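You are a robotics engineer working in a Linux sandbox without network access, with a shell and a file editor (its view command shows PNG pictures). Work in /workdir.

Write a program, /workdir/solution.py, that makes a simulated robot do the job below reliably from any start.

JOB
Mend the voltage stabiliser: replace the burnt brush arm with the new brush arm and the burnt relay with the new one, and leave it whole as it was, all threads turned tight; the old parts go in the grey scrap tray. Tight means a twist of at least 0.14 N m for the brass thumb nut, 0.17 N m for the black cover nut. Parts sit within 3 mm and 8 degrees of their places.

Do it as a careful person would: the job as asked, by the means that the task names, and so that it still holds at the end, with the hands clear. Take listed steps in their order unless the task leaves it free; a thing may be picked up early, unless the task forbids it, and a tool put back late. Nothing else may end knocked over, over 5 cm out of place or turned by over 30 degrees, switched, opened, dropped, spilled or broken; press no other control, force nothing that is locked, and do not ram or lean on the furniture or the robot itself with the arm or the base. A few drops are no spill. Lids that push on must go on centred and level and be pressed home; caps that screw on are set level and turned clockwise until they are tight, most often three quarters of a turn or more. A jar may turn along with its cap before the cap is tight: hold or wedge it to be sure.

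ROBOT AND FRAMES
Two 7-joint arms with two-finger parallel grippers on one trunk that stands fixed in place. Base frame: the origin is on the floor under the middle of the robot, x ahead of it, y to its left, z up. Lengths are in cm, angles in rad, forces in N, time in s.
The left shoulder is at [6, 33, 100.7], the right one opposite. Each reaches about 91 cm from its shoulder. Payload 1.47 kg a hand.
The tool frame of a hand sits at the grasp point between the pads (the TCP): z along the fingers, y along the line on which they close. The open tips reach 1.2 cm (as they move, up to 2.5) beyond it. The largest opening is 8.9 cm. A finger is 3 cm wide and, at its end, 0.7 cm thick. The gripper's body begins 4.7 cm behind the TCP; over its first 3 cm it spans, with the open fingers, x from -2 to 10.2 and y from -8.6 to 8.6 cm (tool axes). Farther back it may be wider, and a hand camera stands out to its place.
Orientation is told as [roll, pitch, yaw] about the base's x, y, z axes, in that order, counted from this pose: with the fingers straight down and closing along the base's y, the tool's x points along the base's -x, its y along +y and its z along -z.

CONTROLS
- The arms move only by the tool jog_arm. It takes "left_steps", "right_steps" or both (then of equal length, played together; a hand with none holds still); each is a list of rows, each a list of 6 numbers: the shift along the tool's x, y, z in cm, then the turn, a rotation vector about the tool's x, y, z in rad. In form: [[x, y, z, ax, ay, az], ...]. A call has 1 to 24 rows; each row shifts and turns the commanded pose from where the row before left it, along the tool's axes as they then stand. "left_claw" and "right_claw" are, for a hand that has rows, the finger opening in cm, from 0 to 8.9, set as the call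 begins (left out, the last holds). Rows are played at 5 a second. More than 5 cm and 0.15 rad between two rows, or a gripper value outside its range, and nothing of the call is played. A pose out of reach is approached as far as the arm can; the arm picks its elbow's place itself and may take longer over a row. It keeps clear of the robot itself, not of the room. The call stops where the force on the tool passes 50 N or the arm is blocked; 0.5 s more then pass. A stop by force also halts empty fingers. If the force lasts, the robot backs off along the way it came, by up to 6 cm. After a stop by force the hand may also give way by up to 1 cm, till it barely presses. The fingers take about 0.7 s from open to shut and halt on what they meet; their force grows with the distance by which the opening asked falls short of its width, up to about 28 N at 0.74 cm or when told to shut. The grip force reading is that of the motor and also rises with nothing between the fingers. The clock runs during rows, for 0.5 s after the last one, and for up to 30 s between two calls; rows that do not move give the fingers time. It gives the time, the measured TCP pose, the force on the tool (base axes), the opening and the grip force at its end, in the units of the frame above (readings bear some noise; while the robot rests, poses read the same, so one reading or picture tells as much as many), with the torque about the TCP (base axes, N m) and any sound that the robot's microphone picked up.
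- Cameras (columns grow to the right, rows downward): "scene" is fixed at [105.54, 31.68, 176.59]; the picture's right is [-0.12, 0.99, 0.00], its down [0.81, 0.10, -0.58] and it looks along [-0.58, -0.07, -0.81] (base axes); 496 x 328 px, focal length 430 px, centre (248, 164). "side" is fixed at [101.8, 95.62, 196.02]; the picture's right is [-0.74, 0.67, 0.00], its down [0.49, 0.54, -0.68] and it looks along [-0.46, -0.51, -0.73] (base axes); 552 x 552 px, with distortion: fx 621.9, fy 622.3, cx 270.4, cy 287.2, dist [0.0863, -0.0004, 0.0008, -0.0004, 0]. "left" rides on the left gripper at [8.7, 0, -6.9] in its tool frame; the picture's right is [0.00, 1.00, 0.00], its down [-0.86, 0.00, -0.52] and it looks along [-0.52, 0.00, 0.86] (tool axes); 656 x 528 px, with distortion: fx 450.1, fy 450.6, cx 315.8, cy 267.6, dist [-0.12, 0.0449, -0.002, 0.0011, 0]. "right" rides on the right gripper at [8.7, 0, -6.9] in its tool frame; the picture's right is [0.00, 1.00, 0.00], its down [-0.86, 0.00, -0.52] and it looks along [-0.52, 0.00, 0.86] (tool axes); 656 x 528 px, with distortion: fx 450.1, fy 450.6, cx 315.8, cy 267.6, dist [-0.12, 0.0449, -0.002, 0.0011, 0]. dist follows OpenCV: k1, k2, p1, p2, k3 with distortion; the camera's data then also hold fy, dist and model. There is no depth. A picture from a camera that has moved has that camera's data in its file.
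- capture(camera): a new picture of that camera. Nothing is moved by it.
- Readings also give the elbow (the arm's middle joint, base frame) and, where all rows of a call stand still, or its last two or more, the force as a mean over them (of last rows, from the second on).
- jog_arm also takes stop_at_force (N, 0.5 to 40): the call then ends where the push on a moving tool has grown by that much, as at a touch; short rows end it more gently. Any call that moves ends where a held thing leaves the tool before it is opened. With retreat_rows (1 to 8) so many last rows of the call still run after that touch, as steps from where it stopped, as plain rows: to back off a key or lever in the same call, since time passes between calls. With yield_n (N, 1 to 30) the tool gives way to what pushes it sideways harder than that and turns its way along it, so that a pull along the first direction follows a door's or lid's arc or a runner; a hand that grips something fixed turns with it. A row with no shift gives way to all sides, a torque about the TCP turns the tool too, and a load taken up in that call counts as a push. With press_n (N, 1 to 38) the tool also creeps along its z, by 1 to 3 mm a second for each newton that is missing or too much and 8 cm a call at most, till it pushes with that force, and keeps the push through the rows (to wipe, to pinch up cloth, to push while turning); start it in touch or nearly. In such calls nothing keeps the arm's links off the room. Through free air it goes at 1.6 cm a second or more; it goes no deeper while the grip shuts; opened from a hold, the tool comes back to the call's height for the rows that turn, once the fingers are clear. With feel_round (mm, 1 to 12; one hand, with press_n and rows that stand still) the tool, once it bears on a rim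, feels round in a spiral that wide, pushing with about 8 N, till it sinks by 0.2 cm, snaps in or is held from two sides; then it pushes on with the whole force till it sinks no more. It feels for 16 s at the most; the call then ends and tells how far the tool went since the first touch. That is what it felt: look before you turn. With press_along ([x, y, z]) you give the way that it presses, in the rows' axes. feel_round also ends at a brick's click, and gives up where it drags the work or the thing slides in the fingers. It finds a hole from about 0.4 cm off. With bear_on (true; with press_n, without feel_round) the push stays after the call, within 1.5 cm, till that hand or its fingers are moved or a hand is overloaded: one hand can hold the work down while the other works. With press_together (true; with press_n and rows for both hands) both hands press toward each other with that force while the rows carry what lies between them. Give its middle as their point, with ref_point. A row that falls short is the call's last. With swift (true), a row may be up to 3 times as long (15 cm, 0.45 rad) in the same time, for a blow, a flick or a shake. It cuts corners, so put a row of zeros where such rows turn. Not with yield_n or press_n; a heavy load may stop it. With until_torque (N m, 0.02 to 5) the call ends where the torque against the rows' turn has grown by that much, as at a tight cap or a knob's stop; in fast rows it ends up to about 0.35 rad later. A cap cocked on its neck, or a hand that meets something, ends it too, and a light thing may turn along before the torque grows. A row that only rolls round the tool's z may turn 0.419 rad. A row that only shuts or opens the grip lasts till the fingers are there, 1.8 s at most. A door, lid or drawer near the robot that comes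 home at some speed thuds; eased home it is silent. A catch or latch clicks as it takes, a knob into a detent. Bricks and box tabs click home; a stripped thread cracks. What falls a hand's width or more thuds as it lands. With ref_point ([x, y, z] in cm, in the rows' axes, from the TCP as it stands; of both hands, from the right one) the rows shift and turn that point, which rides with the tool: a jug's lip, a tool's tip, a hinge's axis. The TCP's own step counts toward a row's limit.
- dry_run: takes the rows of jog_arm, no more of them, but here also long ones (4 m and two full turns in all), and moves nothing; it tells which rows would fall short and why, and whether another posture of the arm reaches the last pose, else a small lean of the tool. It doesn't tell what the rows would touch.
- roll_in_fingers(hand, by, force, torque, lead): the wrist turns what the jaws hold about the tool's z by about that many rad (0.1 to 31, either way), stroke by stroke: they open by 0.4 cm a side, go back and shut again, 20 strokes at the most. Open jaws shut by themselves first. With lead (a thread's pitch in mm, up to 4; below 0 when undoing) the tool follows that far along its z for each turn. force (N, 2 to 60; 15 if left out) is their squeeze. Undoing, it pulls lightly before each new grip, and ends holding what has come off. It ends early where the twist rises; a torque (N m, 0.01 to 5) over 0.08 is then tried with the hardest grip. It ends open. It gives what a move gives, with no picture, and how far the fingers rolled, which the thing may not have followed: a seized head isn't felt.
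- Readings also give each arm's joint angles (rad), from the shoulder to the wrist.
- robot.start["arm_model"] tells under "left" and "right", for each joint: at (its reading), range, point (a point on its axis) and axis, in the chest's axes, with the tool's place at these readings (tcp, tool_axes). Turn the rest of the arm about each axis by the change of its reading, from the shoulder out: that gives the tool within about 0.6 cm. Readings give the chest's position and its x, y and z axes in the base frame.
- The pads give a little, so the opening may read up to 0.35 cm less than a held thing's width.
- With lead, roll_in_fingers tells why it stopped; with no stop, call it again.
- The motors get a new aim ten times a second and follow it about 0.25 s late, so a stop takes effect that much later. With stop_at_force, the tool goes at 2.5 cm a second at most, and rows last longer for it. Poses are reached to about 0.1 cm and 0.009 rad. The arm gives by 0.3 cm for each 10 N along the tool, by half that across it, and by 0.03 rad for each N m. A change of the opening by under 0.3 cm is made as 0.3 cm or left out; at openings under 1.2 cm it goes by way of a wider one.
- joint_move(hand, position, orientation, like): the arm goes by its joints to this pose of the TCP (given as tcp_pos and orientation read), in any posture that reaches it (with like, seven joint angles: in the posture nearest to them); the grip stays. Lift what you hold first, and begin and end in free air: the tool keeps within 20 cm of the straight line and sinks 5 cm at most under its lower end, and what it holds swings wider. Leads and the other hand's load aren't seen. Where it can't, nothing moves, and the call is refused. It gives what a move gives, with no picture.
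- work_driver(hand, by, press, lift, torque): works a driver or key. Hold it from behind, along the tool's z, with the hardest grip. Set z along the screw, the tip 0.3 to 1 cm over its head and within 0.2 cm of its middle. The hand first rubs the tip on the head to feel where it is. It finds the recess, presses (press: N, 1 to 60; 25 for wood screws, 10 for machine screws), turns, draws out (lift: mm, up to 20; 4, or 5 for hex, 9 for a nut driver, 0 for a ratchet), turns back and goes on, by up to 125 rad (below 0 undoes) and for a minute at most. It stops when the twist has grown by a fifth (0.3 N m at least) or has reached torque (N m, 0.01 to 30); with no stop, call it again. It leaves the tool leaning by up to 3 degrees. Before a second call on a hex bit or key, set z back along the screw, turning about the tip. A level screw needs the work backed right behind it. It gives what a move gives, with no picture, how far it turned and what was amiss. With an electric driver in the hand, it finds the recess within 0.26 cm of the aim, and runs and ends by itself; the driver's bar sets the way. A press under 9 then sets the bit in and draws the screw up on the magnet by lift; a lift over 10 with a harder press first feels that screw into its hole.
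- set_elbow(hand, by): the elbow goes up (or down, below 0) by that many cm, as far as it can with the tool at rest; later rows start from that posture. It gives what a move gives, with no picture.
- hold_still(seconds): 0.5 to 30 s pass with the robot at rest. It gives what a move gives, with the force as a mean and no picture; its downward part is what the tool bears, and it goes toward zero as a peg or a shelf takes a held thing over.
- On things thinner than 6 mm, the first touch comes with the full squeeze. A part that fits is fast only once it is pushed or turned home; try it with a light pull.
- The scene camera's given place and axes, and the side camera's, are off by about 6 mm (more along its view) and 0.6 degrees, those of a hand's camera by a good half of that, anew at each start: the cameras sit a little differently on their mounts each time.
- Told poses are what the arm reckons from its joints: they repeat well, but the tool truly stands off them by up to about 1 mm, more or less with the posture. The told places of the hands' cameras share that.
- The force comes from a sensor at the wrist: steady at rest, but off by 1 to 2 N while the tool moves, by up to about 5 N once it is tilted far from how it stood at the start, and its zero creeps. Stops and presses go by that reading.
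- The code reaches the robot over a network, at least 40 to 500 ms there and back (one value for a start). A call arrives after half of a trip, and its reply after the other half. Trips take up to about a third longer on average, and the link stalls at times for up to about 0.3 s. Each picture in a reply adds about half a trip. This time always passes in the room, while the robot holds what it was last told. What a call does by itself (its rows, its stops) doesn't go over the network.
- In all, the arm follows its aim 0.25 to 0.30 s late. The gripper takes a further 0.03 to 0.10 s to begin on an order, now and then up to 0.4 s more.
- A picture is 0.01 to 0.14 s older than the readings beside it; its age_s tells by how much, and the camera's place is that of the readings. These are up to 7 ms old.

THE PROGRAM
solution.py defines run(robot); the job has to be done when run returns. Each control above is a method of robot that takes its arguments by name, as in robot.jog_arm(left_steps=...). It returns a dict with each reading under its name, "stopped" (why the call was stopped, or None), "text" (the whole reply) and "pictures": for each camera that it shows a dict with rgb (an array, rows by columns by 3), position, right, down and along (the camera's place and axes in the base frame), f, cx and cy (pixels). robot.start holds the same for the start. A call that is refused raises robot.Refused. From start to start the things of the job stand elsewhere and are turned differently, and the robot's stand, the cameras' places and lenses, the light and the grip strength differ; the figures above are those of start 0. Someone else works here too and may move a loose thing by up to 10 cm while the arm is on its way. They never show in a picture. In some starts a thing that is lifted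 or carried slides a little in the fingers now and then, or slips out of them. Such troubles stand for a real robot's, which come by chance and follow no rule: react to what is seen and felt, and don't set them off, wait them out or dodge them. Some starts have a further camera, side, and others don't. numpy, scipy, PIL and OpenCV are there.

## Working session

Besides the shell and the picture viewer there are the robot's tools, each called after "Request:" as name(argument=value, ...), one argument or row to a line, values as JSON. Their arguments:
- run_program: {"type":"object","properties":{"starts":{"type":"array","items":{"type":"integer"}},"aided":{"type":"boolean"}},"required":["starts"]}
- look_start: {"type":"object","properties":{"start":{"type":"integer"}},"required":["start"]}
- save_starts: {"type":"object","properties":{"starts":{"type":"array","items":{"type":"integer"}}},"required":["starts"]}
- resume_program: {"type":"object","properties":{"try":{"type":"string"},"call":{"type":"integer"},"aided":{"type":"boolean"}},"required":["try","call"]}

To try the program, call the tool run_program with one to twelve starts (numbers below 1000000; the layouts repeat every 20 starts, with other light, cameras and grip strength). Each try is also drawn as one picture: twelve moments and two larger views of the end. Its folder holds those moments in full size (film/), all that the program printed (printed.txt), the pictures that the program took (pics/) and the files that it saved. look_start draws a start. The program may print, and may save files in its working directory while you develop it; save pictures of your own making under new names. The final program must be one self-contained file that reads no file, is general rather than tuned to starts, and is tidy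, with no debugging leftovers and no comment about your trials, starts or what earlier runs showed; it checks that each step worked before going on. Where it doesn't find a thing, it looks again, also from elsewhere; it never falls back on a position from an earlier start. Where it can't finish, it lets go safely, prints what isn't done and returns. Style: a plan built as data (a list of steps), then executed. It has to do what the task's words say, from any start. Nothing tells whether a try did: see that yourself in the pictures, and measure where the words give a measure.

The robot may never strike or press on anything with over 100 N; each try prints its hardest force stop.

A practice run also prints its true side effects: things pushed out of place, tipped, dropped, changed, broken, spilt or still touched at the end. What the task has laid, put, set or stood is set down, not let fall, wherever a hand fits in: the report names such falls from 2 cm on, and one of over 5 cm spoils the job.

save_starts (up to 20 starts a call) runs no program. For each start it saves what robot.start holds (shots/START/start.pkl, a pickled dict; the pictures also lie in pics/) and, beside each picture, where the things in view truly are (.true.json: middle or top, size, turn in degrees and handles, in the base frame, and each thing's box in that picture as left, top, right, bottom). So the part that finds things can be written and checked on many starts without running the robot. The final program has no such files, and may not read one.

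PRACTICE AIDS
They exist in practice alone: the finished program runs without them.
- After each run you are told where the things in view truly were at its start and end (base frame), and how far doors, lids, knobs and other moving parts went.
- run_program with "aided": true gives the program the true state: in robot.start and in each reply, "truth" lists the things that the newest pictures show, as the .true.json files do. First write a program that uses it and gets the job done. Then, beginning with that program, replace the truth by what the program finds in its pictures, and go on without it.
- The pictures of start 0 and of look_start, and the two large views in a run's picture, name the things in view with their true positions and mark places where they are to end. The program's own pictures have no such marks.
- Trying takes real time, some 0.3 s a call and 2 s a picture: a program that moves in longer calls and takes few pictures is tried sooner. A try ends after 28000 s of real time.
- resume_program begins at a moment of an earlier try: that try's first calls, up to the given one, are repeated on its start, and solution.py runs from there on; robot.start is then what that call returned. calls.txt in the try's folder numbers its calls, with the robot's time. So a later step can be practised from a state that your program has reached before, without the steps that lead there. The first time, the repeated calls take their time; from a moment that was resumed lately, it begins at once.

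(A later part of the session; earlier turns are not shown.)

```bash
cd /workdir && cat dev/x12.py && cat dev/x7.py && ls runs/039_start165 && wc -l runs/039_start165/log.txt
```

```text
def _drop_at(job, name, place, rng):
    job.fetch(name); job.hand is job.left or (job.park(), job.fetch(name))
    job.travel(job.left.over(place, 8, rng.uniform(-2, 2)))
    _arm_drop(0.0)
    try: job.left.jog([STILL])
    except Trouble: pass
    job.recover()
def _case(job, name, then, place, rng):
    try: _drop_at(job, name, place, rng)
    except Trouble as t: _print("CASE", name, "setup failed", t); attempt(job, "recover"); return
    _log("CASE", name); tr = attempt(job, then, name); _print("CASE", name, then, tr or "OK", _S["n"]); _log("CASE END", name, tr or "OK")
    if tr: attempt(job, "recover"); job.held and attempt(job, "park")
    _pk.dump(_S["views"], open("views.pkl", "wb"))
def extra(job):
    global TRIES
    TRIES = 3; rng = np.random.default_rng(3)
    tray, spares = job.at["scrap tray"], job.at["spares tray"]
    _case(job, "burnt arm", "scrap", tray @ [1.5, 1, 0], rng)
    _case(job, "new arm", "put_on", spares.p + [-9, -11, 0], rng)
    _case(job, "burnt relay", "scrap", tray @ [-2, -1, 0], rng)
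    _case(job, "new relay", "plug_in", spares.p + [1, -10, 0], rng)

# forced drops (practice only)
import zlib as _z
_D = dict(at=None, rng=None)
def _arm_drop(seconds): _D["wait"] = seconds; _D["at"] = None
_getattr = _Spy.__getattr__
def _ga(s, name):
    call = _getattr(s, name)
    if name != "jog_arm": return call
    def jog(**kw):
        job = _S["job"]
        if "left_steps" in kw and job and job.held and job.left.load and _D.get("wait") is not None and job.held not in job.fitted:
            if _D["at"] is None: _D["at"] = _S["t"] + _D["wait"]
            rows = kw["left_steps"]; k = int((_D["at"] - _S["t"]) * 5)
            if k < len(rows) + 4:
                _D["wait"] = None
                if k > 0: call(**{**kw, "left_steps": rows[:k]})
                _log("FORCED DROP", job.held); _print("drop", job.held, _S["n"])
                call(left_steps=[STILL] * 2, left_claw=job.left.opening + 0.6)
                rep = call(left_steps=[STILL] * 2, left_claw=0.0); rep["stopped"] = "the held thing left the tool"
                return rep
        return call(**kw)
    return jog
_Spy.__getattr__ = _ga
def _rng(job):
    if _D["rng"] is None: _D["rng"] = np.random.default_rng(_z.crc32(np.array(job.robot.start["pictures"]["scene"]["position"]).tobytes()))
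    return _D["rng"]
calls.txt
ck09_321.pkl
film
film.png
log.txt
pics
printed.txt
solution.py
views.pkl
618 runs/039_start165/log.txt
```

View /workdir/runs/039_start165/film.png

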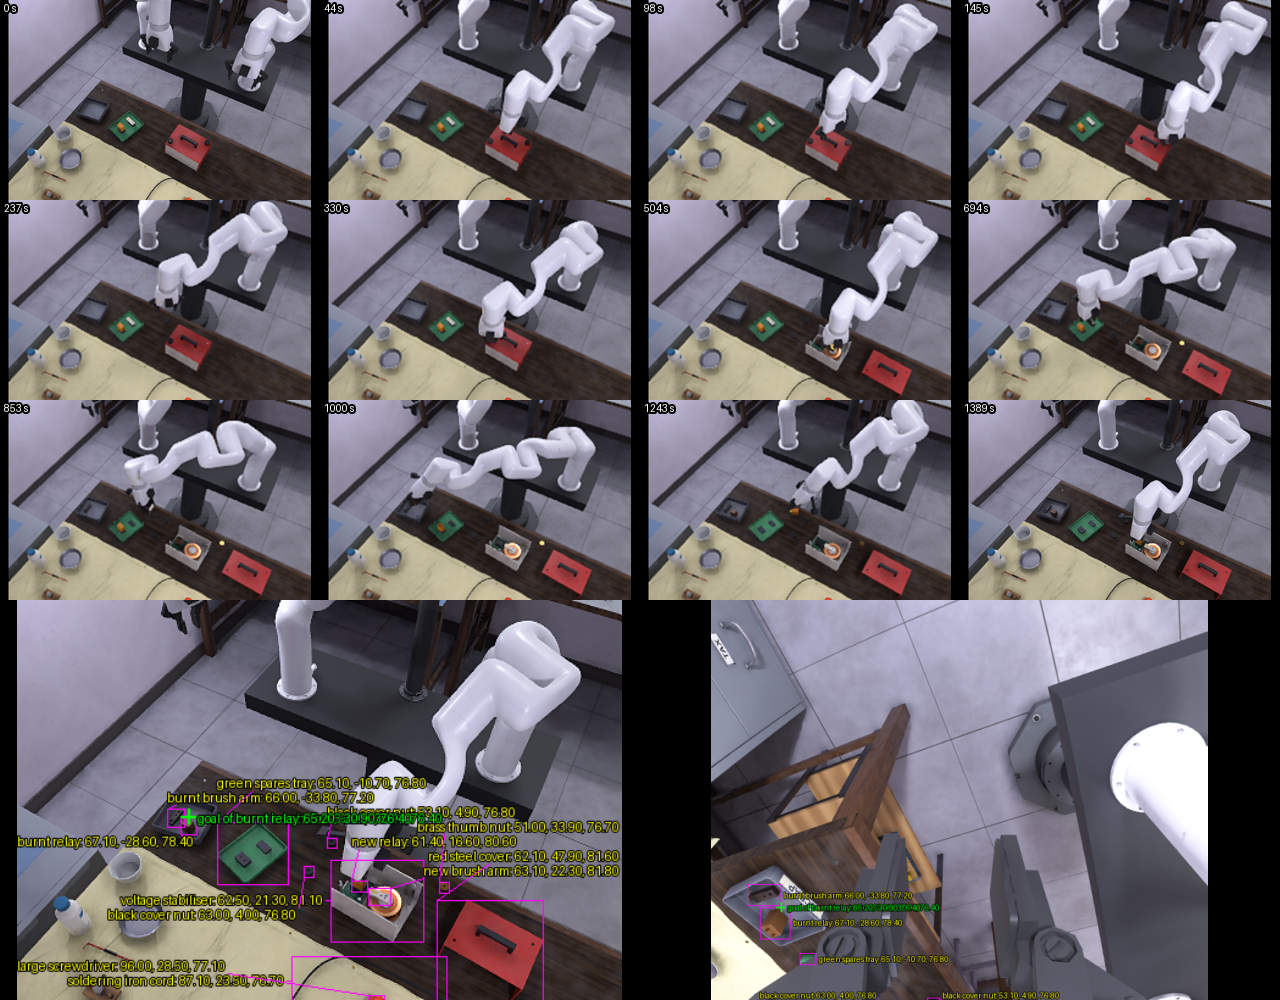

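```bash
cd /workdir && grep -c right_steps runs/039_start165/calls.txt; grep -n "right" runs/039_start165/calls.txt | cut -c1-120 | head -20; grep -n "CASE\|FORCED\|work_with" runs/039_start165/log.txt | cut -c1-160
```

```text
0
33:FORCED DROP burnt arm
40:CASE burnt arm
61:  #357 t637.3 work_with>travel  steps=24:[-46.08,-6.13,-31.24,-0.1,-0.26,-2.28] -> l p[41.06,35.88,104.47] F[-0.2,0.0,0.2] Tz0.0 w7.03 q3,7=-0.058,-0.155  
62:  #358 t639.4 work_with>travel  steps=7:[-1.36,-15.33,-4.94,0.08,-0.04,-0.57] -> l p[36.32,51.04,108.66] F[-0.4,0.0,0.0] Tz0.0 w7.03 q3,7=-0.188,0.079  
96:  #383 t673.8 work_with>travel  steps=18:[-7.9,34.39,-22.72,-0.01,0,1.98] -> r p[27.99,-51.83,105.93] F[-0.1,0.0,0.0] Tz0.0 w2.24 q3,7=0.035,1.211  
97:CASE END burnt arm OK
119:FORCED DROP new arm
126:CASE new arm
286:CASE END new arm OK
338:FORCED DROP burnt relay
345:CASE burnt relay
366:  #587 t1038.7 work_with>travel  steps=24:[-33.86,16.94,-33.91,-0.23,-0.16,-3.06] -> l p[41.46,36.08,104.53] F[-0.2,0.1,0.2] Tz0.0 w7.0 q3,7=0.375,-0.567  
367:  #588 t1040.8 work_with>travel  steps=7:[-3.68,-14.76,-5.06,0.08,-0.06,-0.76] -> l p[36.12,51.0,108.75] F[-0.2,0.1,-0.1] Tz-0.01 w7.0 q3,7=0.283,-0.119  
400:  #610 t1075.2 work_with>travel  steps=19:[-4.83,37.78,-21.43,0,0,1.97] -> r p[28.02,-52.09,105.76] F[0.0,0.1,0.1] Tz0.01 w3.39 q3,7=-0.506,1.613  
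401:CASE END burnt relay OK
419:FORCED DROP new relay
426:CASE new relay
471:  #656 t1164.7 work_with>travel  steps=24:[-34.9,13.89,-25.13,-0.1,-0.09,-3.34] -> l p[39.13,43.53,106.59] F[-0.1,-0.1,-0.1] Tz-0.01 w7.0 q3,7=2.391,0.257  
472:  #657 t1166.2 work_with>travel  steps=4:[-0.98,-7.95,-2.23,0.02,-0.01,-0.42] -> l p[36.12,51.02,108.68] F[0.1,0.0,0.0] Tz-0.01 w7.0 q3,7=2.375,0.459  
493:  #674 t1202.7 work_with>travel  steps=23:[51.69,24.66,-6.06,-0.43,-0.88,0.9] -> r p[27.88,-51.81,106.01] F[0.2,-0.2,0.0] Tz0.02 w3.19 q3,7=-2.768,0.958  
617:CASE END new relay OK
```

```bash
cd /workdir && cat src/a_head.py src/d_hand.py src/d_room.py
```

```text
"""Mends the voltage stabiliser: a new brush arm and a new relay, the burnt ones in the scrap tray.

The left hand does the work and measures everything by fitting edge models to the pictures of its
camera. The right hand holds the chassis down while the relay is pulled, and fetches parts that have
fallen out of the left one's reach. Lengths are in cm.
"""
from collections import namedtuple
from functools import lru_cache, partial
from itertools import islice

import cv2
import numpy as np
from scipy.ndimage import gaussian_filter, gaussian_filter1d
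from scipy.spatial.transform import Rotation


class Trouble(Exception):
    """A step did not go as planned."""


class NoGrip(Trouble):
    """A part lies where no hand fits in."""


# ---------------------------------------------------------------- frames and kinematics

UP = np.array([0.0, 0.0, 1.0])
DOWN = np.diag([-1.0, 1.0, -1.0])  # the tool's axes with the fingers straight down
WRIST = 24.7  # how far the wrist lies behind the TCP


def rot(v):
    """The rotation matrix of a rotation vector."""
    return cv2.Rodrigues(np.asarray(v, float))[0]


def rotvec(R):
    return Rotation.from_matrix(R).as_rotvec()


def rot_z(a):
    c, s = np.cos(a), np.sin(a)
    return np.array([[c, -s, 0], [s, c, 0], [0, 0, 1.0]])


def wrap(a, period=2 * np.pi):
    return (a + period / 2) % period - period / 2


def length(v):
    return float(np.linalg.norm(v))


def unit(v):
    return np.asarray(v, float) / length(v)


class Pose:
    """A rigid frame: its origin p and its axes R."""

    def __init__(self, p, R=None):
        self.p = np.array(p, float)
        self.R = np.eye(3) if R is None else np.array(R, float)

    def __matmul__(self, other):
        if isinstance(other, Pose):
            return Pose(self @ other.p, self.R @ other.R)
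        return np.asarray(other, float) @ self.R.T + self.p

    def inverse(self):
        return Pose(-self.R.T @ self.p, self.R.T)

    def shifted(self, by):
        return Pose(self.p + by, self.R)

    def raised(self, by):
        return self.shifted([0, 0, by])

    def at_height(self, z):
        return self.raised(z - self.p[2])

    def turned(self, yaw):
        """The frame after a turn about the vertical through its origin."""
        return Pose(self.p, rot_z(yaw) @ self.R)

    def nudged(self, step):
        """The frame after a shift and a turn along its own axes."""
        return Pose(self @ step[:3], self.R @ rot(step[3:]))

    def away(self, other):
        """The level distance to another frame."""
        return length((self.p - other.p)[:2])

    @property
    def yaw(self):
        return np.arctan2(self.R[1, 0], self.R[0, 0])

    @property
    def tilt(self):
        return np.arccos(np.clip(self.R[2, 2], -1, 1))


def upright(x, y, z, yaw=0.0):
    return Pose([x, y, z], rot_z(yaw))


def pointing_down(x, y, z, yaw=0.0):
    """A tool pose with the fingers straight down; its camera looks towards `yaw`."""
    return Pose([x, y, z], rot_z(yaw) @ DOWN)


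def leaning(bearing, tilt, roll=0.0):
    """Tool axes with the fingers tilted out of the vertical towards a bearing."""
    return rot_z(bearing) @ rot([0, -tilt, 0]) @ DOWN @ rot_z(roll)


class Linkage:
    """Kinematics of one arm, from the robot's own arm model."""

    def __init__(self, model, chest):
        self.at = np.array(model["at"])
        self.limits = np.array(model["range"])
        self.points = np.array(model["point"]) + chest
        self.axes = np.array(model["axis"])
        self.axes /= np.linalg.norm(self.axes, axis=1)[:, None]
        self.tcp = np.array(model["tcp"]) + chest
        self.tool = np.array(model["tool_axes"]).T
        self.shoulder = self.points[0]
        self.sign = np.sign(self.axes[0, 2])

    def forward(self, q):
        R, t, points, axes = np.eye(3), np.zeros(3), [], []
        for p, a, d in zip(self.points, self.axes, np.asarray(q) - self.at):
            points.append(R @ p + t)
            axes.append(R @ a)
            step = rot(a * d)
            t = t + R @ (p - step @ p)
            R = R @ step
        return R @ self.tcp + t, R @ self.tool, np.array(points), np.array(axes)

    def bearing(self, p):
        return np.arctan2(p[1] - self.shoulder[1], p[0] - self.shoulder[0])

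    def solve(self, pose):
        """Joint angles for a pose with the elbow up, or None where there are none."""
        p, R = pose.p, pose.R
        bearing = self.bearing(p - WRIST * R[:, 2])
        lean = np.arctan2(R[:, 2] @ rot_z(bearing)[:, 0], -R[2, 2])
        q = np.array([self.sign * bearing, 0.3, 0, 1.9, 0, 1.1 - lean, 0])
        _, now, _, axes = self.forward(q)
        q[6] = np.arctan2(np.cross(now[:, 0], R[:, 0]) @ axes[6], now[:, 0] @ R[:, 0])
        free = [0, 1, 3, 4, 5, 6]
        for _ in range(40):
            at, now, points, axes = self.forward(q)
            error = np.r_[(p - at) / 30, cv2.Rodrigues(R @ now.T)[0].ravel()]
            if np.abs(error).max() < 5e-4:
                q[6] = wrap(q[6])
                return q
            J = np.c_[np.cross(axes, at - points) / 30, axes][free].T
            q[free] += np.clip(np.linalg.solve(J.T @ J + 1e-4 * np.eye(6), J.T @ error), -0.4, 0.4)
            q[3] = np.clip(q[3], 0.5, 3.1)
        return None

    def ease(self, pose):
        """How far the joints stay from their limits, and the elbow from straight; below 0: out of reach."""
        q = self.solve(pose)
        if q is None:
            return -1.0
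        return min((q - self.limits[:, 0]).min(), (self.limits[:, 1] - q).min(), q[3] - 0.5)


# ---------------------------------------------------------------- a hand

STILL = [0.0] * 6
ARM_SPAN = 71.0  # from the shoulder to the wrist, with the elbow still bent
STROKE = 2.6  # how far the wrist rolls to either side
GIVE = np.array([0.025, 0.025, 0.04])  # how far the arm gives for each newton
LENS = Pose([8.7, 0, -6.9], rot([0, -0.5433, 0]) @ rot_z(np.pi / 2))  # a hand's camera in the tool's frame


class Hand:
    """One arm with its gripper and its camera."""

    def __init__(self, robot, side):
        self.robot, self.side = robot, side
        self.linkage = Linkage(robot.start["arm_model"][side], np.array(robot.start["chest position"]))
        self.mount = np.zeros(6)
        self.offset = np.zeros(3)  # from the tool's reading to where the camera's place puts the tool
        self.load = 0.0  # the width of what it holds
        self.aim = None  # the commanded pose, while it bears on something
        self.rest = np.zeros(3)  # what the force reads in free air
        self.read(robot.start)
        self.gain = finger_gain(View(robot.start["pictures"][side]).hide_fingers(self.pose, self.opening))

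    def read(self, reply):
        """Takes in a reply, and tells why its call was stopped, if it was."""
        own = {key[len(self.side) + 1:]: value for key, value in reply.items() if key.startswith(self.side + "_")}
        axes = Rotation.from_euler("xyz", own["orientation"]).as_matrix() @ DOWN
        self.pose = Pose(own["tcp_pos"] + self.offset, axes)
        self.force = np.array(own.get("mean force", own["contact_force"]))
        self.opening = own["width"]
        self.twist = self.linkage.sign * own["joint angles"][6]
        self.swivel = abs(own["joint angles"][2])  # how far the elbow has swung out of its usual posture
        stopped = reply.get("stopped")
        if self.load and (self.opening < self.load - 0.5 or "left the tool" in (stopped or "")):
            raise Trouble("the part slipped from the fingers")
        return stopped

    def view(self):
        """A new picture, with the hand's own fingers left out."""
        view = View(self.robot.capture(camera=self.side)["pictures"][self.side], self.mount, self.gain)
        tool = view.told @ LENS.inverse()
        self.offset = self.offset + tool.p - self.pose.p
        self.pose = tool
        return view.hide_fingers(tool, self.opening)

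    def overreach(self, pose):
        """By how much a pose lies beyond the arm's comfortable reach."""
        return length(pose @ [0, 0, -WRIST] - self.linkage.shoulder) - ARM_SPAN

    def within_reach(self, pose):
        """The pose, drawn towards the shoulder as far as it has to be."""
        inward = -0.25 * rot_z(self.linkage.bearing(pose.p))[:, 0]
        for _ in range(200):
            if self.overreach(pose) > 0:
                pose = pose.shifted(inward)
        return pose

    def twist_at(self, pose):
        """How far the wrist is rolled, clockwise, at a pose whose fingers point about down."""
        return wrap(self.linkage.bearing(pose.p) - np.arctan2(-pose.R[0, 1], pose.R[1, 1]) + np.pi)

    def down_at(self, p, twist=0.0):
        """The pose with the fingers straight down and the wrist rolled by `twist`."""
        return pointing_down(*p, self.linkage.bearing(p) + np.pi - twist)

    def over(self, p, distance, twist=0.0):
        """The pose that points at a place from a distance, leaning outwards as far as it must to reach."""
        for tilt in np.radians(np.arange(0, 61, 5)):
            R = leaning(self.linkage.bearing(p), tilt, np.pi + twist)
            pose = Pose(p - distance * R[:, 2], R)
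            if self.overreach(pose) <= 0:
                break
        return self.within_reach(pose)

    def jog(self, rows, claw=None, **options):
        """Plays rows, and tells why they were stopped, if they were."""
        if claw is not None:
            options[self.side + "_claw"] = float(claw)
        rows = np.asarray(rows, float).tolist()
        for first in range(0, len(rows), 24):
            reply = self.robot.jog_arm(**{self.side + "_steps": rows[first:first + 24]}, **options)
            stopped = self.read(reply)
            if stopped or "out of reach" in reply["text"]:
                return stopped
        return None

    def way_to(self, goal, pace):
        """Poses along a straight line, with the wrist rolling the way for which it has room."""
        start = self.pose
        change = start.R.T @ goal.R
        roll = np.arctan2(change[1, 0] - change[0, 1], change[0, 0] + change[1, 1])
        if length(rotvec(change)) > 0.5:
            joints = self.linkage.solve(goal)
            twist = self.twist_at(goal) if joints is None else self.linkage.sign * joints[6]
            spin = twist - self.twist - wrap(self.linkage.bearing(goal.p) - self.linkage.bearing(start.p))
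            roll = spin + wrap(roll - spin)
        swing = rotvec(change @ rot_z(-roll))
        count = int(max(length(goal.p - start.p) / pace, np.hypot(roll, length(swing)) / 0.14)) + 1
        return [Pose(start.p + s * (goal.p - start.p), start.R @ rot(s * swing) @ rot_z(s * roll))
                for s in np.linspace(0, 1, count + 1)]

    def follow(self, way, claw=None, **options):
        steps = [a.inverse() @ b for a, b in zip(way, way[1:])]
        return self.jog([np.r_[step.p, rotvec(step.R)] for step in steps] + [STILL] * (not options), claw, **options)

    def arrive(self, way, claw=None):
        """Follows a way through free air, and makes up for a small miss of its end."""
        stopped = self.follow(way, claw)
        if not stopped and 0.4 < length(way[-1].p - self.pose.p) < 3:
            stopped = self.follow(self.way_to(way[-1], 1.0))
        if stopped or length(way[-1].p - self.pose.p) > 1.5 or length(rotvec(way[-1].R.T @ self.pose.R)) > 0.3:
            raise Trouble(f"the {self.side} hand did not get through")

    def move(self, goal, claw=None, pace=3.0):
        self.arrive(self.way_to(goal, pace), claw)

    def swing(self, goal):
        """Goes to a pose by the joints, ending with the elbow up."""
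        joints = self.linkage.solve(goal)
        if joints is None:
            raise Trouble(f"the {self.side} hand cannot reach its place")
        orientation = Rotation.from_matrix(goal.R @ DOWN).as_euler("xyz")
        if self.read(self.robot.joint_move(hand=self.side, position=(goal.p - self.offset).tolist(),
                                           orientation=orientation.tolist(), like=joints.tolist())):
            raise Trouble(f"the {self.side} hand did not get through")

    def feel(self, goal, force=3.0, pace=0.12):
        """Goes straight towards a pose until it meets something, and tells whether it did."""
        return self.follow(self.way_to(goal, pace), stop_at_force=force) is not None

    def settle(self, goal):
        """Works off what is left of the way to a pose."""
        for gain in (1.0, 0.7, 0.6):
            step = self.pose.inverse() @ goal
            turn = rotvec(step.R)
            if length(step.p) > 0.07 or length(turn) > 0.007:
                self.jog([gain * np.r_[step.p, turn]])

    def claw(self, opening):
        self.jog([STILL], opening)

    def rise(self, by):
        """A row that goes straight up."""
        return np.r_[by * self.pose.R[2], 0, 0, 0]

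    def roll(self, angle, lead=0.0, then=(), **options):
        """Rolls clockwise about the fingers' axis, advancing by `lead` for each turn."""
        count = int(abs(angle) / 0.415) + 1
        row = [0, 0, lead * angle / count / (2 * np.pi), 0, 0, angle / count]
        return self.jog([row] * count + list(then), **options)

    def press(self, force, seconds=1.0, **options):
        """Pushes straight down with a force."""
        self.jog([STILL] * int(5 * seconds), press_n=force, press_along=(-self.pose.R[2]).tolist(), **options)

    def bear(self, force, floor=-np.inf):
        """Pushes down from a touch, step by step up to a force or down to a height, and keeps pushing.

        The arm gives sideways under a load, so each step also steers against drift and sideways force.
        """
        self.aim = start = self.pose
        for _ in range(30):
            if self.push[2] > force or self.pose.p[2] < floor:
                break
            drift = self.pose.inverse() @ start.at_height(self.pose.p[2])
            row = 0.7 * np.r_[drift.p, rotvec(drift.R)]
            row[:3] += (GIVE * self.push * [1, 1, 0] - 0.2 * UP) @ self.pose.R
            self.aim = self.aim.nudged(row)
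            if self.jog([row, STILL, STILL, STILL]):
                self.aim = None
                break

    def relax(self):
        """Takes back the push of `bear`."""
        aim, self.aim = self.aim, None
        if aim:
            self.follow([aim, self.pose])

    def tare(self):
        """Notes what the force reads at rest and in free air."""
        self.jog([STILL] * 3)
        self.rest = self.force

    @property
    def push(self):
        """The force with which something pushes on the tool."""
        return self.force - self.rest

    def ease_off(self):
        """Gives way until the tool bears hardly more than it did in free air."""
        for _ in range(3):
            excess = np.r_[self.push[:2], max(self.push[2] - 1, 0)]
            if length(excess / [2.5, 2.5, 1]) > 1:
                self.jog([np.r_[GIVE * excess @ self.pose.R, 0, 0, 0], STILL, STILL, STILL])


# ---------------------------------------------------------------- room for the hand


class Relief:
    """The height of the bench and of what stands on it, as a map."""

    CORNER, CELL, CELLS = np.array([10.0, -70.0]), 0.1, np.array([900, 1900])

    def __init__(self, bench, solids):
        self.bench, self.solids, self.maps = bench, sorted(solids, key=lambda solid: solid[:, 2].max()), {}

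    def cells(self, points):
        return np.clip((points[:, :2] - self.CORNER) / self.CELL + 0.5, 0, self.CELLS - 1).astype(np.int32)

    def under(self, points, margin):
        """The greatest height within a margin of each point."""
        if margin not in self.maps:
            heights = self.maps[margin] = np.full(self.CELLS, self.bench, np.float32)
            for solid in self.solids:
                outline, top = cv2.convexHull(self.cells(solid)[:, ::-1].copy()), float(solid[:, 2].max())
                cv2.fillConvexPoly(heights, outline, top)
                cv2.polylines(heights, [outline], True, top, max(1, round(2 * margin / self.CELL)))
        return self.maps[margin][tuple(self.cells(points).T)]

    def gap(self, points, margin):
        """How far some points could sink before they met anything."""
        return float((points[:, 2] - self.under(points, margin)).min())

    def room(self, tool, grip, care=1.0):
        """How far the hand could sink at a pose, with its fingers anywhere between shut on a part and open.

        Its margins shrink as `care` goes from 1 to 0.
        """
        fingers, body = hand_points(grip.width, grip.opening)
        return min(self.gap(tool @ fingers, 0.2 * care), self.gap(tool @ body, 0.9 * care) - 0.3 * care)


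@lru_cache(maxsize=None)
def hand_points(width, opening):
    """Points, in the tool's frame, on the fingers and on the rest of the hand."""
    tip, inner, outer = tip_reach(width), width / 2, opening / 2
    fingers, body = [], [block((-2.3, 2.3), (-5.1, 5.1), (-8, -4.6), 1.3), drum(0, 0, np.arange(-20, -8, 1.3), 5, 24),
                         block((7, 10.7), (-2.5, 2.5), (-9.5, -6.2), 1.3), block((-5.5, 7), (-1.8, 1.8), (-8,), 1.3)]
    for side in (-1, 1):
        fingers += [block((-1.5, 1.5), side * np.array([inner + 0.1, outer + out]), tip - np.array(back), 0.45)
                    for out, back in ((0.7, (0, 1.1)), (1.2, (1.1, 3.8)), (2.0, (3.8, 5)))]
        body += [block((-1.3, 1.3), side * np.array([inner + 1, outer + 3.5]), (tip - 5,), 1.3),
                 block((-1, 1), side * np.array([3, 5.3 + 0.43 * opening]), (-8, -3.3 - 0.2 * width), 1.3)]
    return np.concatenate(fingers), np.concatenate(body)


# A way to hold a part: the tool's pose in the part's frame, the part's width there, and the opening around it.
Grip = namedtuple("Grip", "pose width opening cost")


def grip_from_above(shape, height, yaw=0.0):
    """The upright grip with the finger tips at a height on a part; its camera looks towards `yaw`."""
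    width = float(np.abs(rot_z(yaw)[:2, 1]) @ (shape.high - shape.low)[:2])
    return Grip(pointing_down(*shape.aim[:2], height + tip_reach(width), yaw), width, width + 1.1, 0.0)


def pinches(shape, up):
    """The level lines along which the fingers can close on a part: direction, width and the points they may meet."""
    extent = shape.high - shape.low
    inside = np.stack(np.meshgrid(*[np.linspace(-0.45, 0.45, 8)] * 3), -1).reshape(-1, 3) * extent
    lines = [(axis, axis @ extent, inside * (1 - axis)) for axis in np.eye(3)]
    if shape.period == 0:
        lines = [(spoke, extent[0], (0.7 * inside + COLLAR / 2) * UP) for spoke in spokes(16, 0)[:8]] + lines[2:]
    return [(axis, round(float(width), 2), np.unique(face, axis=0) + shape.middle)
            for axis, width, face in lines if abs(axis @ up) < 0.4 and width < 6]


def grips(shape, part):
    """The ways to hold a part that lies at a pose, best first."""
    up, found = part.R[2], []
    ground = (shape.solids[0] @ up).min()
    aside, depth = (a.ravel() for a in np.meshgrid([0, -0.5, 0.5, -1, 1, -1.4, 1.4],
                                                   [0.6, 0.5, 0.4, 0.28, 0.1, -0.15, -0.45]))
    for axis, width, face in pinches(shape, up):
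        centre = shape.aim + axis * (axis @ (shape.middle - shape.aim))
        for y, tilt in ((y, tilt) for y in (axis, -axis) for tilt in np.radians(np.arange(-40, 65, 8))):
            z = rot(tilt * y) @ unit(y * (y @ up) - up)
            R = np.c_[np.cross(y, z), y, z]
            local = (face - centre) @ R
            covered = ((np.abs(local[:, 0] + aside[:, None]) < 1.5) & (local[:, 2] < depth[:, None])).mean(1)
            tips = centre + depth[:, None] * z - aside[:, None] * R[:, 0]
            lowest = tips @ up - 1.5 * abs(R[:, 0] @ up) - (width / 2 + 1.2) * abs(y @ up)
            cost = 2 * abs(tilt) + 3 * (1 - covered / max(covered.max(), 0.1)) + 0.5 * np.abs(aside) + 0.08 * width**2
            for k in np.flatnonzero((covered >= 0.24) & (lowest > ground + 0.18)):
                pose = Pose(tips[k] - tip_reach(width) * z, R)
                found += [Grip(pose, width, width + 1.1, cost[k]), Grip(pose, width, width + 0.6, cost[k] + 0.7)]
    return found


def at_rest(shape, pose, slant=0.09):
    """A fitted pose in the form that the grips expect: a nut's x axis level, and a near-level face level."""
    if shape.period == 0 and abs(pose.R[2, 2]) < 0.9999:
        x = unit(np.cross(UP, pose.R[:, 2]))
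        pose = Pose(pose.p, np.c_[x, np.cross(pose.R[:, 2], x), pose.R[:, 2]])
    top = pose.R @ np.where(np.abs(pose.R[2]) == np.abs(pose.R[2]).max(), np.sign(pose.R[2]), 0)
    if top[2] < np.cos(slant):
        return pose
    R = rot(np.cross(top, UP) / np.sinc(np.arccos(min(top[2], 1)) / np.pi)) @ pose.R
    return Pose(pose @ shape.middle - R @ shape.middle, R)


def leeway(shape, up, side):
    """How far a part may lean to a side and still settle with one of its directions up."""
    points = shape.points - shape.middle
    depth = -(points @ up).min()
    return np.arctan2(np.abs(points[points @ up < 0.65 - depth] @ side).max(), depth)
```

```bash
cd /workdir && cat src/e_bench.py
```

```text
# ---------------------------------------------------------------- what is known of the bench

BENCH_GUESS = 76.0
GOOD = 0.5  # the grade from which a fit is believed
FIXTURES = ("cover", "chassis", "spares tray", "scrap tray")


class Bench:
    """Where the things are, and the looks and moves that keep track of them."""

    def __init__(self, robot):
        self.robot = robot
        self.left, self.right = Hand(robot, "left"), Hand(robot, "right")
        self.hand = self.left  # the hand at work: the right one only fetches what the left one cannot
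        self.level = BENCH_GUESS
        self.at = {}  # where each thing was last seen or put
        self.solids = {name: list(shape.solids) for name, shape in SHAPES.items()}
        self.fitted = {"chassis", "cover", "first cover nut", "second cover nut",
                       "brass nut", "burnt arm", "burnt relay"}
        self.seats = {name: seat.pose for name, seat in SEATS.items()}
        self.astray = set()  # the parts that may have fallen over or away
        self.held, self.grip, self.grasp = None, None, None  # the part in the hand, and its pose in the tool's frame
        self.grid = np.stack(np.meshgrid(np.arange(15.0, 95), np.arange(-60.0, 110), indexing="ij"), -1)
        self.top, self.bare = None, None  # the cells of the grid that are on the bench, and where its wood is bare
        self.reserved = {}  # the places kept free for things
        self.label = None  # the print on the new relay, by which its ends and sides are told apart

    def seat(self, name):
        return self.at["chassis"] @ self.seats[name]

    def middle(self, name):
        return self.at[name] @ SHAPES[name].middle

    def casing(self):
        """What is to be seen of the stabiliser."""
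        return "cover" if "cover" in self.fitted else "chassis"

    def update(self, name, pose):
        """Notes a thing's new pose; what is fitted to the stabiliser goes along with it."""
        if name == self.casing():
            change = pose @ self.at[name].inverse()
            self.at.update({other: change @ self.at[other] for other in self.fitted if other in self.at})
        self.at[name] = pose

    def relief(self, without=None):
        """The heights of all things but the part in the hand; of one more, only what sticks out of its body."""
        solids = [pose @ solid for name, pose in self.at.items() if name not in (without, self.held, *self.astray)
                  for solid in self.solids[name]]
        if without not in (None, self.held, "cover"):
            solids += [self.at[without] @ solid for solid in self.solids[without][1:]]
        return Relief(self.level, solids)

    # ---- moving

    def travel(self, goal, claw=None):
        """Goes to a pose, or to as near above it as is safe, in an arc over what stands in the way."""
        hand, relief, gap = self.hand, self.relief(), 1.2 if self.held else 2.0
        load = self.grasp @ SHAPES[self.held].points if self.held else np.zeros((0, 3))

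        def clear(pose, *openings):
            points = np.concatenate([load, *(p for o in openings for p in hand_points(round(o, 1), round(o, 1)))])
            return pose.p[2] + gap - relief.gap(pose @ points, 2.0)

        openings = hand.opening, hand.opening if claw is None else claw
        if clear(hand.pose, *openings) > hand.pose.p[2] + 0.3:
            hand.move(hand.within_reach(hand.pose.at_height(clear(hand.pose, *openings))), pace=1.5)
        if hand.swivel > 1.4 and not self.held:
            self.straighten()
        way = hand.way_to(hand.within_reach(goal.at_height(max(goal.p[2], clear(goal, *openings)))), 2.8)
        need, index = np.array([clear(pose, *openings) for pose in way]), np.arange(len(way))
        heights = (need - 2.0 * np.maximum(np.abs(index - index[:, None]) - 1, 0)).max(1)
        way = [hand.within_reach(pose.at_height(max(height, pose.p[2]))) for pose, height in zip(way, heights)]
        if way[0].p[2] > hand.pose.p[2] + 1:
            hand.move(way[0], pace=2.0)
        hand.arrive([hand.pose] + way[1:], claw)

    def straighten(self):
        """Brings the arm back to its usual posture, high over the bench."""
        hand = self.hand
        high = hand.pose.at_height(max(hand.pose.p[2], self.level + 24))
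        hand.feel(hand.within_reach(high), 15, 0.5)
        ahead = hand.linkage.shoulder + 48 * rot_z(hand.linkage.bearing(high.p))[:, 0]
        hand.swing(hand.down_at(ahead).at_height(self.level + 26))

    def descend(self, goal, claw=None):
        """Goes to above a pose, and then warily down to it."""
        self.travel(goal, claw)
        if length(goal.p - self.hand.pose.p) > 0.3 and self.hand.feel(goal, 7, 0.5):
            raise Trouble("the hand met something on its way down")

    def rest(self, hand):
        """Where a hand waits, out of the other one's way."""
        if hand is self.right:
            return pointing_down(28, -52, self.level + 30, 1.2)
        return hand.down_at(hand.linkage.shoulder + [30, 18, 8])

    def work_with(self, hand):
        """Lets a hand take over from the other, empty one."""
        if hand is not self.hand:
            self.travel(self.rest(self.hand))
            self.hand = hand

    # ---- looking

    def look(self):
        """A picture of the hand's camera, with the part in the hand left out."""
        view = self.hand.view()
        return view.hide(view.tool @ self.grasp @ SHAPES[self.held].points) if self.held else view

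    def look_at(self, place, distance, twist=None):
        """A picture from over a place; with no twist given, the wrist stays about as it is."""
        twist = np.clip(self.hand.twist, -2, 2) if twist is None else twist
        self.travel(self.hand.over(place, distance, twist), None if self.held else 7.0)
        return self.look()

    def sight(self, name, view, span=0.0):
        """Fits a thing in a view, at or within a span of where it was last seen."""
        shape, last = SHAPES[name], self.at[name]
        free = (0, 1, 5) if self.hand.mount.any() else (0, 1, 2, 5)
        pose, grade = match([view], shape, around(last, 0.25), free)
        if grade < 0.65 and span:
            elsewhere, rival = spot(view, shape, last, span, free, partial(self.vacant, name))
            if rival > grade + 0.1:
                pose, grade = elsewhere, rival
        if grade < GOOD:
            return False
        if shape.period == np.pi and pose.R[:, 0] @ last.R[:, 0] < 0:
            pose = ends_swapped(shape, pose, pose.R[:, 2])
        self.update(name, pose.at_height(last.p[2]))
        return True

    def vacant(self, name, places):
        """At which of some places a thing can be: a big one only on the bench, a part not inside another one."""
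        if name in FIXTURES:
            cells = np.clip(places[:, :2] - self.grid[0, 0], 0, np.array(self.top.shape) - 1)
            return self.top[tuple(cells.round().astype(int).T)] > 0
        others = set(self.at) - {name, self.held, *self.astray, *self.fitted, *FIXTURES}
        return np.all([np.ones(len(places)), *[np.hypot(*(places - self.middle(o)).T[:2]) > 1.6 for o in others]], 0)

    def find(self, name, twist=None):
        """Looks for a thing from above its last place, and then from elsewhere."""
        if name in self.fitted:
            name = self.casing()
        if name not in self.astray:
            near = 15 if name in FIXTURES else 11
            for distance, turn in ((near, twist), (22, 0.0), (22, 2.1), (22, -2.1))[:4 if name in FIXTURES else 2]:
                last = self.at[name]
                if self.sight(name, self.look_at(self.aim(name), distance, turn), 13):
                    if self.at[name].away(last) > 1:
                        self.look_round(name)
                        self.sight(name, self.look_at(self.aim(name), near, twist), 2)
                    return
        if name in FIXTURES and name not in self.astray:
            raise Trouble(f"the {name} is not to be seen")
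        self.locate(name)

    def aim(self, name):
        """The place to point at for a good view of a thing."""
        return self.at[name] @ [0, 0, 4] if name in ("cover", "chassis") else self.middle(name)

    def look_round(self, name):
        """Checks on the big things beside one that has moved."""
        beside = [other for other in FIXTURES if other not in (name, self.held, *self.astray)
                  and (other not in self.fitted or other == self.casing()) and self.at[other].away(self.at[name]) < 20]
        for other in beside:
            self.sight(other, self.look_at(self.aim(other), 20), 13)

    def locate(self, name):
        """Searches for a part that may lie anywhere and on any side, in wider and wider steps along the bench."""
        self.astray.add(name)
        self.fitted.discard(name)
        shape, last, heading = SHAPES[name], self.middle(name), self.at[name].R[:, 0]
        far, near = (31, 16) if name == "cover" else (21, 12)
        for shift in ((0, 0), (0, 0), (-6, 16), (-6, -16), (8, 16), (8, -16), (0, 36), (0, -36)):
            centre = np.r_[last[:2] + shift, self.level + 2]
            turn = np.clip(self.hand.twist, -0.5, 0.5)
            views = [self.look_at(centre, far, turn + twist) for twist in (0.0, 2.0, -2.0)]
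            for other in FIXTURES:
                if other != name and other not in self.fitted - {self.casing()} and length(self.aim(other) - centre) < 16:
                    self.sight(other, views[0], 13)
            pose, grade = self.scan(name, views, centre)
            if grade > 0.3:
                middle = pose @ shape.middle
                views = [self.look_at(middle, near, turn + twist) for twist in (-2.0, 0.0, 2.0)]
                pose, grade = refit(views, shape, pose)
                if grade < 0.7:
                    pose, grade = max((pose, grade), hunt(views, shape, middle + NEARBY), key=lambda m: m[1])
            if grade >= 0.42:
                if name == "cover" and pose.R[:, 0] @ heading < 0:
                    pose = ends_swapped(shape, pose, pose.R[:, 2])
                if name == "new relay" and self.label is not None:
                    pose = right_way_round(views, shape, pose, RELAY_LID, self.label)
                self.at[name] = at_rest(shape, pose)
                self.astray.discard(name)
                self.note_if_fitted(name)
                return
        raise Trouble(f"the {name} is not to be seen")

    def scan(self, name, views, centre):
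        """The best fit of a stray part in some views, lying on whatever is near a centre."""
        shape, relief = SHAPES[name], self.relief()
        if name == "cover":
            places = centre + lattice(16, 1.2, np.arange(6.9, 20, 1.2))
            return hunt(views, shape, places[np.argsort(-patches(views, shape.cue, places, 3))[:700]])
        places = centre + lattice(15, 0.4, np.arange(-1.6, 11, 0.45))
        lying = (places[:, 2] > relief.under(places, 0) - 0.1) & (places[:, 2] < relief.under(places, 1.2) + shape.size)
        return hunt(views, shape, blobs(views, shape, places[lying & self.vacant(name, places)]))

    def note_if_fitted(self, name):
        """Counts a part that has dropped back onto its stud or into its socket as fitted."""
        if name not in self.seats or any(SEATS[other] is SEATS[name] for other in self.fitted & set(SEATS)):
            return
        offset = self.seat(name).inverse() @ self.at[name]
        if length(offset.p[:2]) < 0.5 and offset.tilt < 0.25 and abs(offset.p[2]) < 0.7 * SEATS[name].entry:
            self.fitted.add(name)

    # ---- the first looks

    def survey(self):
        """Finds the stabiliser, the trays and the bare bench."""
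        height = BENCH_GUESS + 30
        self.right.swing(pointing_down(44, -20, height, -0.3))
        views = [self.right.view()]
        self.right.move(self.rest(self.right))
        self.left.swing(pointing_down(44, 58, height, -0.3))
        views.append(self.left.view())
        for y, yaw in ((30, 0.9), (6, 0.4)):
            self.left.move(pointing_down(48, y, height, yaw))
            views.append(self.left.view())
        views.append(room_view(self.robot.capture(camera="scene")["pictures"]["scene"]))
        self.map_bench(views)
        seed = upright(55, 10, BENCH_GUESS)
        for name in ("cover", "spares tray", "scrap tray"):
            for y in (-5, 20, 45, None):
                pose, grade = max((spot(view, SHAPES[name], seed, 55, (0, 1, 2, 5), partial(self.vacant, name))
                                   for view in views[::-1]), key=lambda m: m[1])
                if grade >= GOOD + 0.05 or y is None:
                    break
                self.left.move(self.left.over(np.array([58, y, BENCH_GUESS]), 32, 1.5))
                views.append(self.left.view())
            if grade < GOOD:
                raise Trouble(f"the {name} is not to be seen")
            self.at[name] = pose.at_height(BENCH_GUESS)
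        self.at["chassis"] = self.at["cover"]
        self.at.update({name: self.seat(name) for name in ("first cover nut", "second cover nut")})

    def map_bench(self, views):
        cells = np.dstack([self.grid, np.full(self.grid.shape[:2], self.level)])
        wood, votes = 0.0, 0.0
        for view in views:
            pixels = view.project(cells)
            seen = view.sees(pixels) & ((cells - view.camera.p) @ view.camera.R[:, 2] > 5)
            wood = wood + seen * view.sample(cv2.GaussianBlur(view.cue("wood"), (0, 0), 2), pixels)
            votes = votes + seen
        self.bare = cv2.medianBlur((wood > 0.4 * np.maximum(votes, 1)).astype(np.uint8), 5)
        broad = cv2.morphologyEx(self.bare, cv2.MORPH_OPEN, np.ones((5, 5)))
        patches = [p for p in cv2.findContours(broad, cv2.RETR_EXTERNAL, 1)[0] if cv2.contourArea(p) > 150]
        if not patches:
            raise Trouble("the bench is not to be seen")
        corners = cv2.boxPoints(cv2.minAreaRect(np.concatenate(patches)))
        self.top = cv2.fillConvexPoly(np.zeros_like(broad), corners.round().astype(np.int32), 1)

    def touch(self, point, yaw):
        """Feels with the shut finger tips for a surface near a point, and gives its height."""
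        hand = self.hand
        probe = pointing_down(*point, yaw).raised(tip_reach(0))
        probe = min(probe, probe.turned(np.pi), key=lambda pose: abs(hand.twist_at(pose)))
        self.descend(probe.raised(1.8), 0)
        if not hand.feel(probe.raised(-1.8), 3, 0.2):
            raise Trouble("the finger tips found nothing to touch")
        touched = hand.pose
        hand.move(touched.raised(0.5))
        hand.feel(touched.raised(-0.4), 3, 0.06)
        return hand.pose.p[2] - tip_reach(0)

    def calibrate(self):
        """Feels for the height of the cover, and corrects the left camera's mount by views of it."""
        hand = self.hand
        hand.mount[:] = 0
        self.find("cover", 0.0)
        cover = self.at["cover"]
        points = [cover @ [-s * 2.5, s * 3.6, COVER_TOP] for s in (1, -1)]
        self.level = self.touch(min(points, key=lambda p: hand.overreach(pointing_down(*p))), cover.yaw) - COVER_TOP
        rise = self.level - cover.p[2]
        self.at = {name: pose.raised(rise) for name, pose in self.at.items()}
        along, views = rot_z(hand.linkage.bearing(cover.p)), []
        for shift, twist, height in (((0, 0), -2.3, 17), ((0, 0), -0.8, 23), ((0, 0), 0.8, 17), ((0, 0), 2.3, 23),
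                                     ((-6, 6), 1.2, 18), ((-6, -6), -1.2, 18)):
            self.travel(hand.down_at(cover.p + along @ [*shift, rise + height], twist), 8.9)
            views.append(hand.view())
        nuts = [piece for s in (1, -1) for piece in (circle(7 * s, 4 * s, 10.6, 1.17, "-red", -1),
                                                     circle(7 * s, 4 * s, 10.6, 0.27, count=12))]
        edges = Samples(*SHAPES["cover"].edges.pieces, *nuts)
        pose, share, _ = fit(views, edges, self.at["cover"], reaches=(24, 16, 10, 6, 4, 3, 2), calibrate=True)
        if share < 0.6 or length(hand.mount[:3]) > 1.5:
            raise Trouble("the camera's views of the cover do not agree")
        self.update("cover", pose)

    def find_spares(self):
        """Finds the new parts in their tray."""
        self.find("spares tray", 0.0)
        tray = self.at["spares tray"]
        views = [self.look_at(tray.p, 16, twist) for twist in (0.6, -1.5)]
        for name, height in (("new arm", 1.4), ("new relay", 1.7)):
            pose, grade = max((spot(view, SHAPES[name], tray.raised(height), 7) for view in views), key=lambda m: m[1])
            if grade >= GOOD:
                self.at[name] = pose
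                self.solids["spares tray"].append(tray.inverse() @ pose @ HOLDERS[name])
            else:
                self.at[name] = tray
                self.locate(name)
        if self.at["new relay"].R[:, 0] @ self.at["new arm"].R[:, 0] < 0:
            self.at["new relay"] = self.at["new relay"].turned(np.pi)
        prints = [lettering(view, RELAY_LID, self.at["new relay"]) for view in views]
        self.label = max((p for p in prints if p is not None), key=np.std, default=None)

    def inspect(self):
        """Finds which way round the open chassis stands, and where its parts sit."""
        chassis, shape = self.at["chassis"], SHAPES["chassis"]
        for twist in (None, 2.1, -2.1):
            view = self.look_at(self.aim("chassis"), 17, twist)
            pose, grade = match([view], shape, around(chassis, 0.25) + around(chassis.turned(np.pi), 0.25))
            if grade < GOOD:
                pose, grade = spot(view, shape, chassis, 13)
            if grade >= GOOD:
                break
        else:
            raise Trouble("the open chassis is not to be seen")
        if np.cos(pose.yaw - chassis.yaw) < 0:
            for name in ("cover", "first cover nut", "second cover nut"):
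                self.seats[name] = upright(0, 0, 0, np.pi) @ self.seats[name]
        self.at["chassis"] = pose
        self.at.update({name: self.seat(name) for name in ("brass nut", "burnt arm", "burnt relay")})

    # ---- free places

    def free_places(self, name, footprint):
        """Poses on the bare bench that have room for a footprint, the nearest to the stabiliser first."""
        taken = np.ones_like(self.bare)
        for other, pose in [*self.at.items(), *self.reserved.items()]:
            if other != name or other in self.fitted:
                outline = (pose @ SHAPES[other].points)[:, :2] - self.grid[0, 0]
                cv2.fillConvexPoly(taken, cv2.convexHull(outline[:, ::-1].round().astype(np.int32)), 0)
        bare, top, clear = (cv2.distanceTransform(np.pad(m, 1), cv2.DIST_L2, 5)[1:-1, 1:-1]
                            for m in (self.bare, self.top, taken))
        room = np.min([bare + 1.5, top + 1.5 * (name == "cover"), clear], 0) * self.bare
        chassis, shoulder, found = self.at["chassis"], self.left.linkage.shoulder, []
        for turn in (0, 0.5, -0.5, 1, -1, np.pi / 2)[:6 if len(footprint) > 1 else 1]:
            cells = np.argwhere(room > 3)
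            spread = (footprint @ rot_z(chassis.yaw + turn).T)[:, :2].round().astype(int)
            covered = np.clip(cells[:, None] + spread, 0, np.array(room.shape) - 1)
            for cell, least in zip(cells, room[covered[..., 0], covered[..., 1]].min(1)):
                pose = upright(*self.grid[tuple(cell)], self.level, chassis.yaw + turn)
                radius = length((pose.p - shoulder)[:2])
                if least > 3 and 36 < radius < 68:
                    awkward = 4 * abs(turn) + max(45 - radius, 0, 4 * (radius - 64))
                    found.append((pose.away(chassis) + 6 * max(8.5 - least, 0) + awkward, pose))
        return [pose for _, pose in sorted(found, key=lambda f: f[0])]
```

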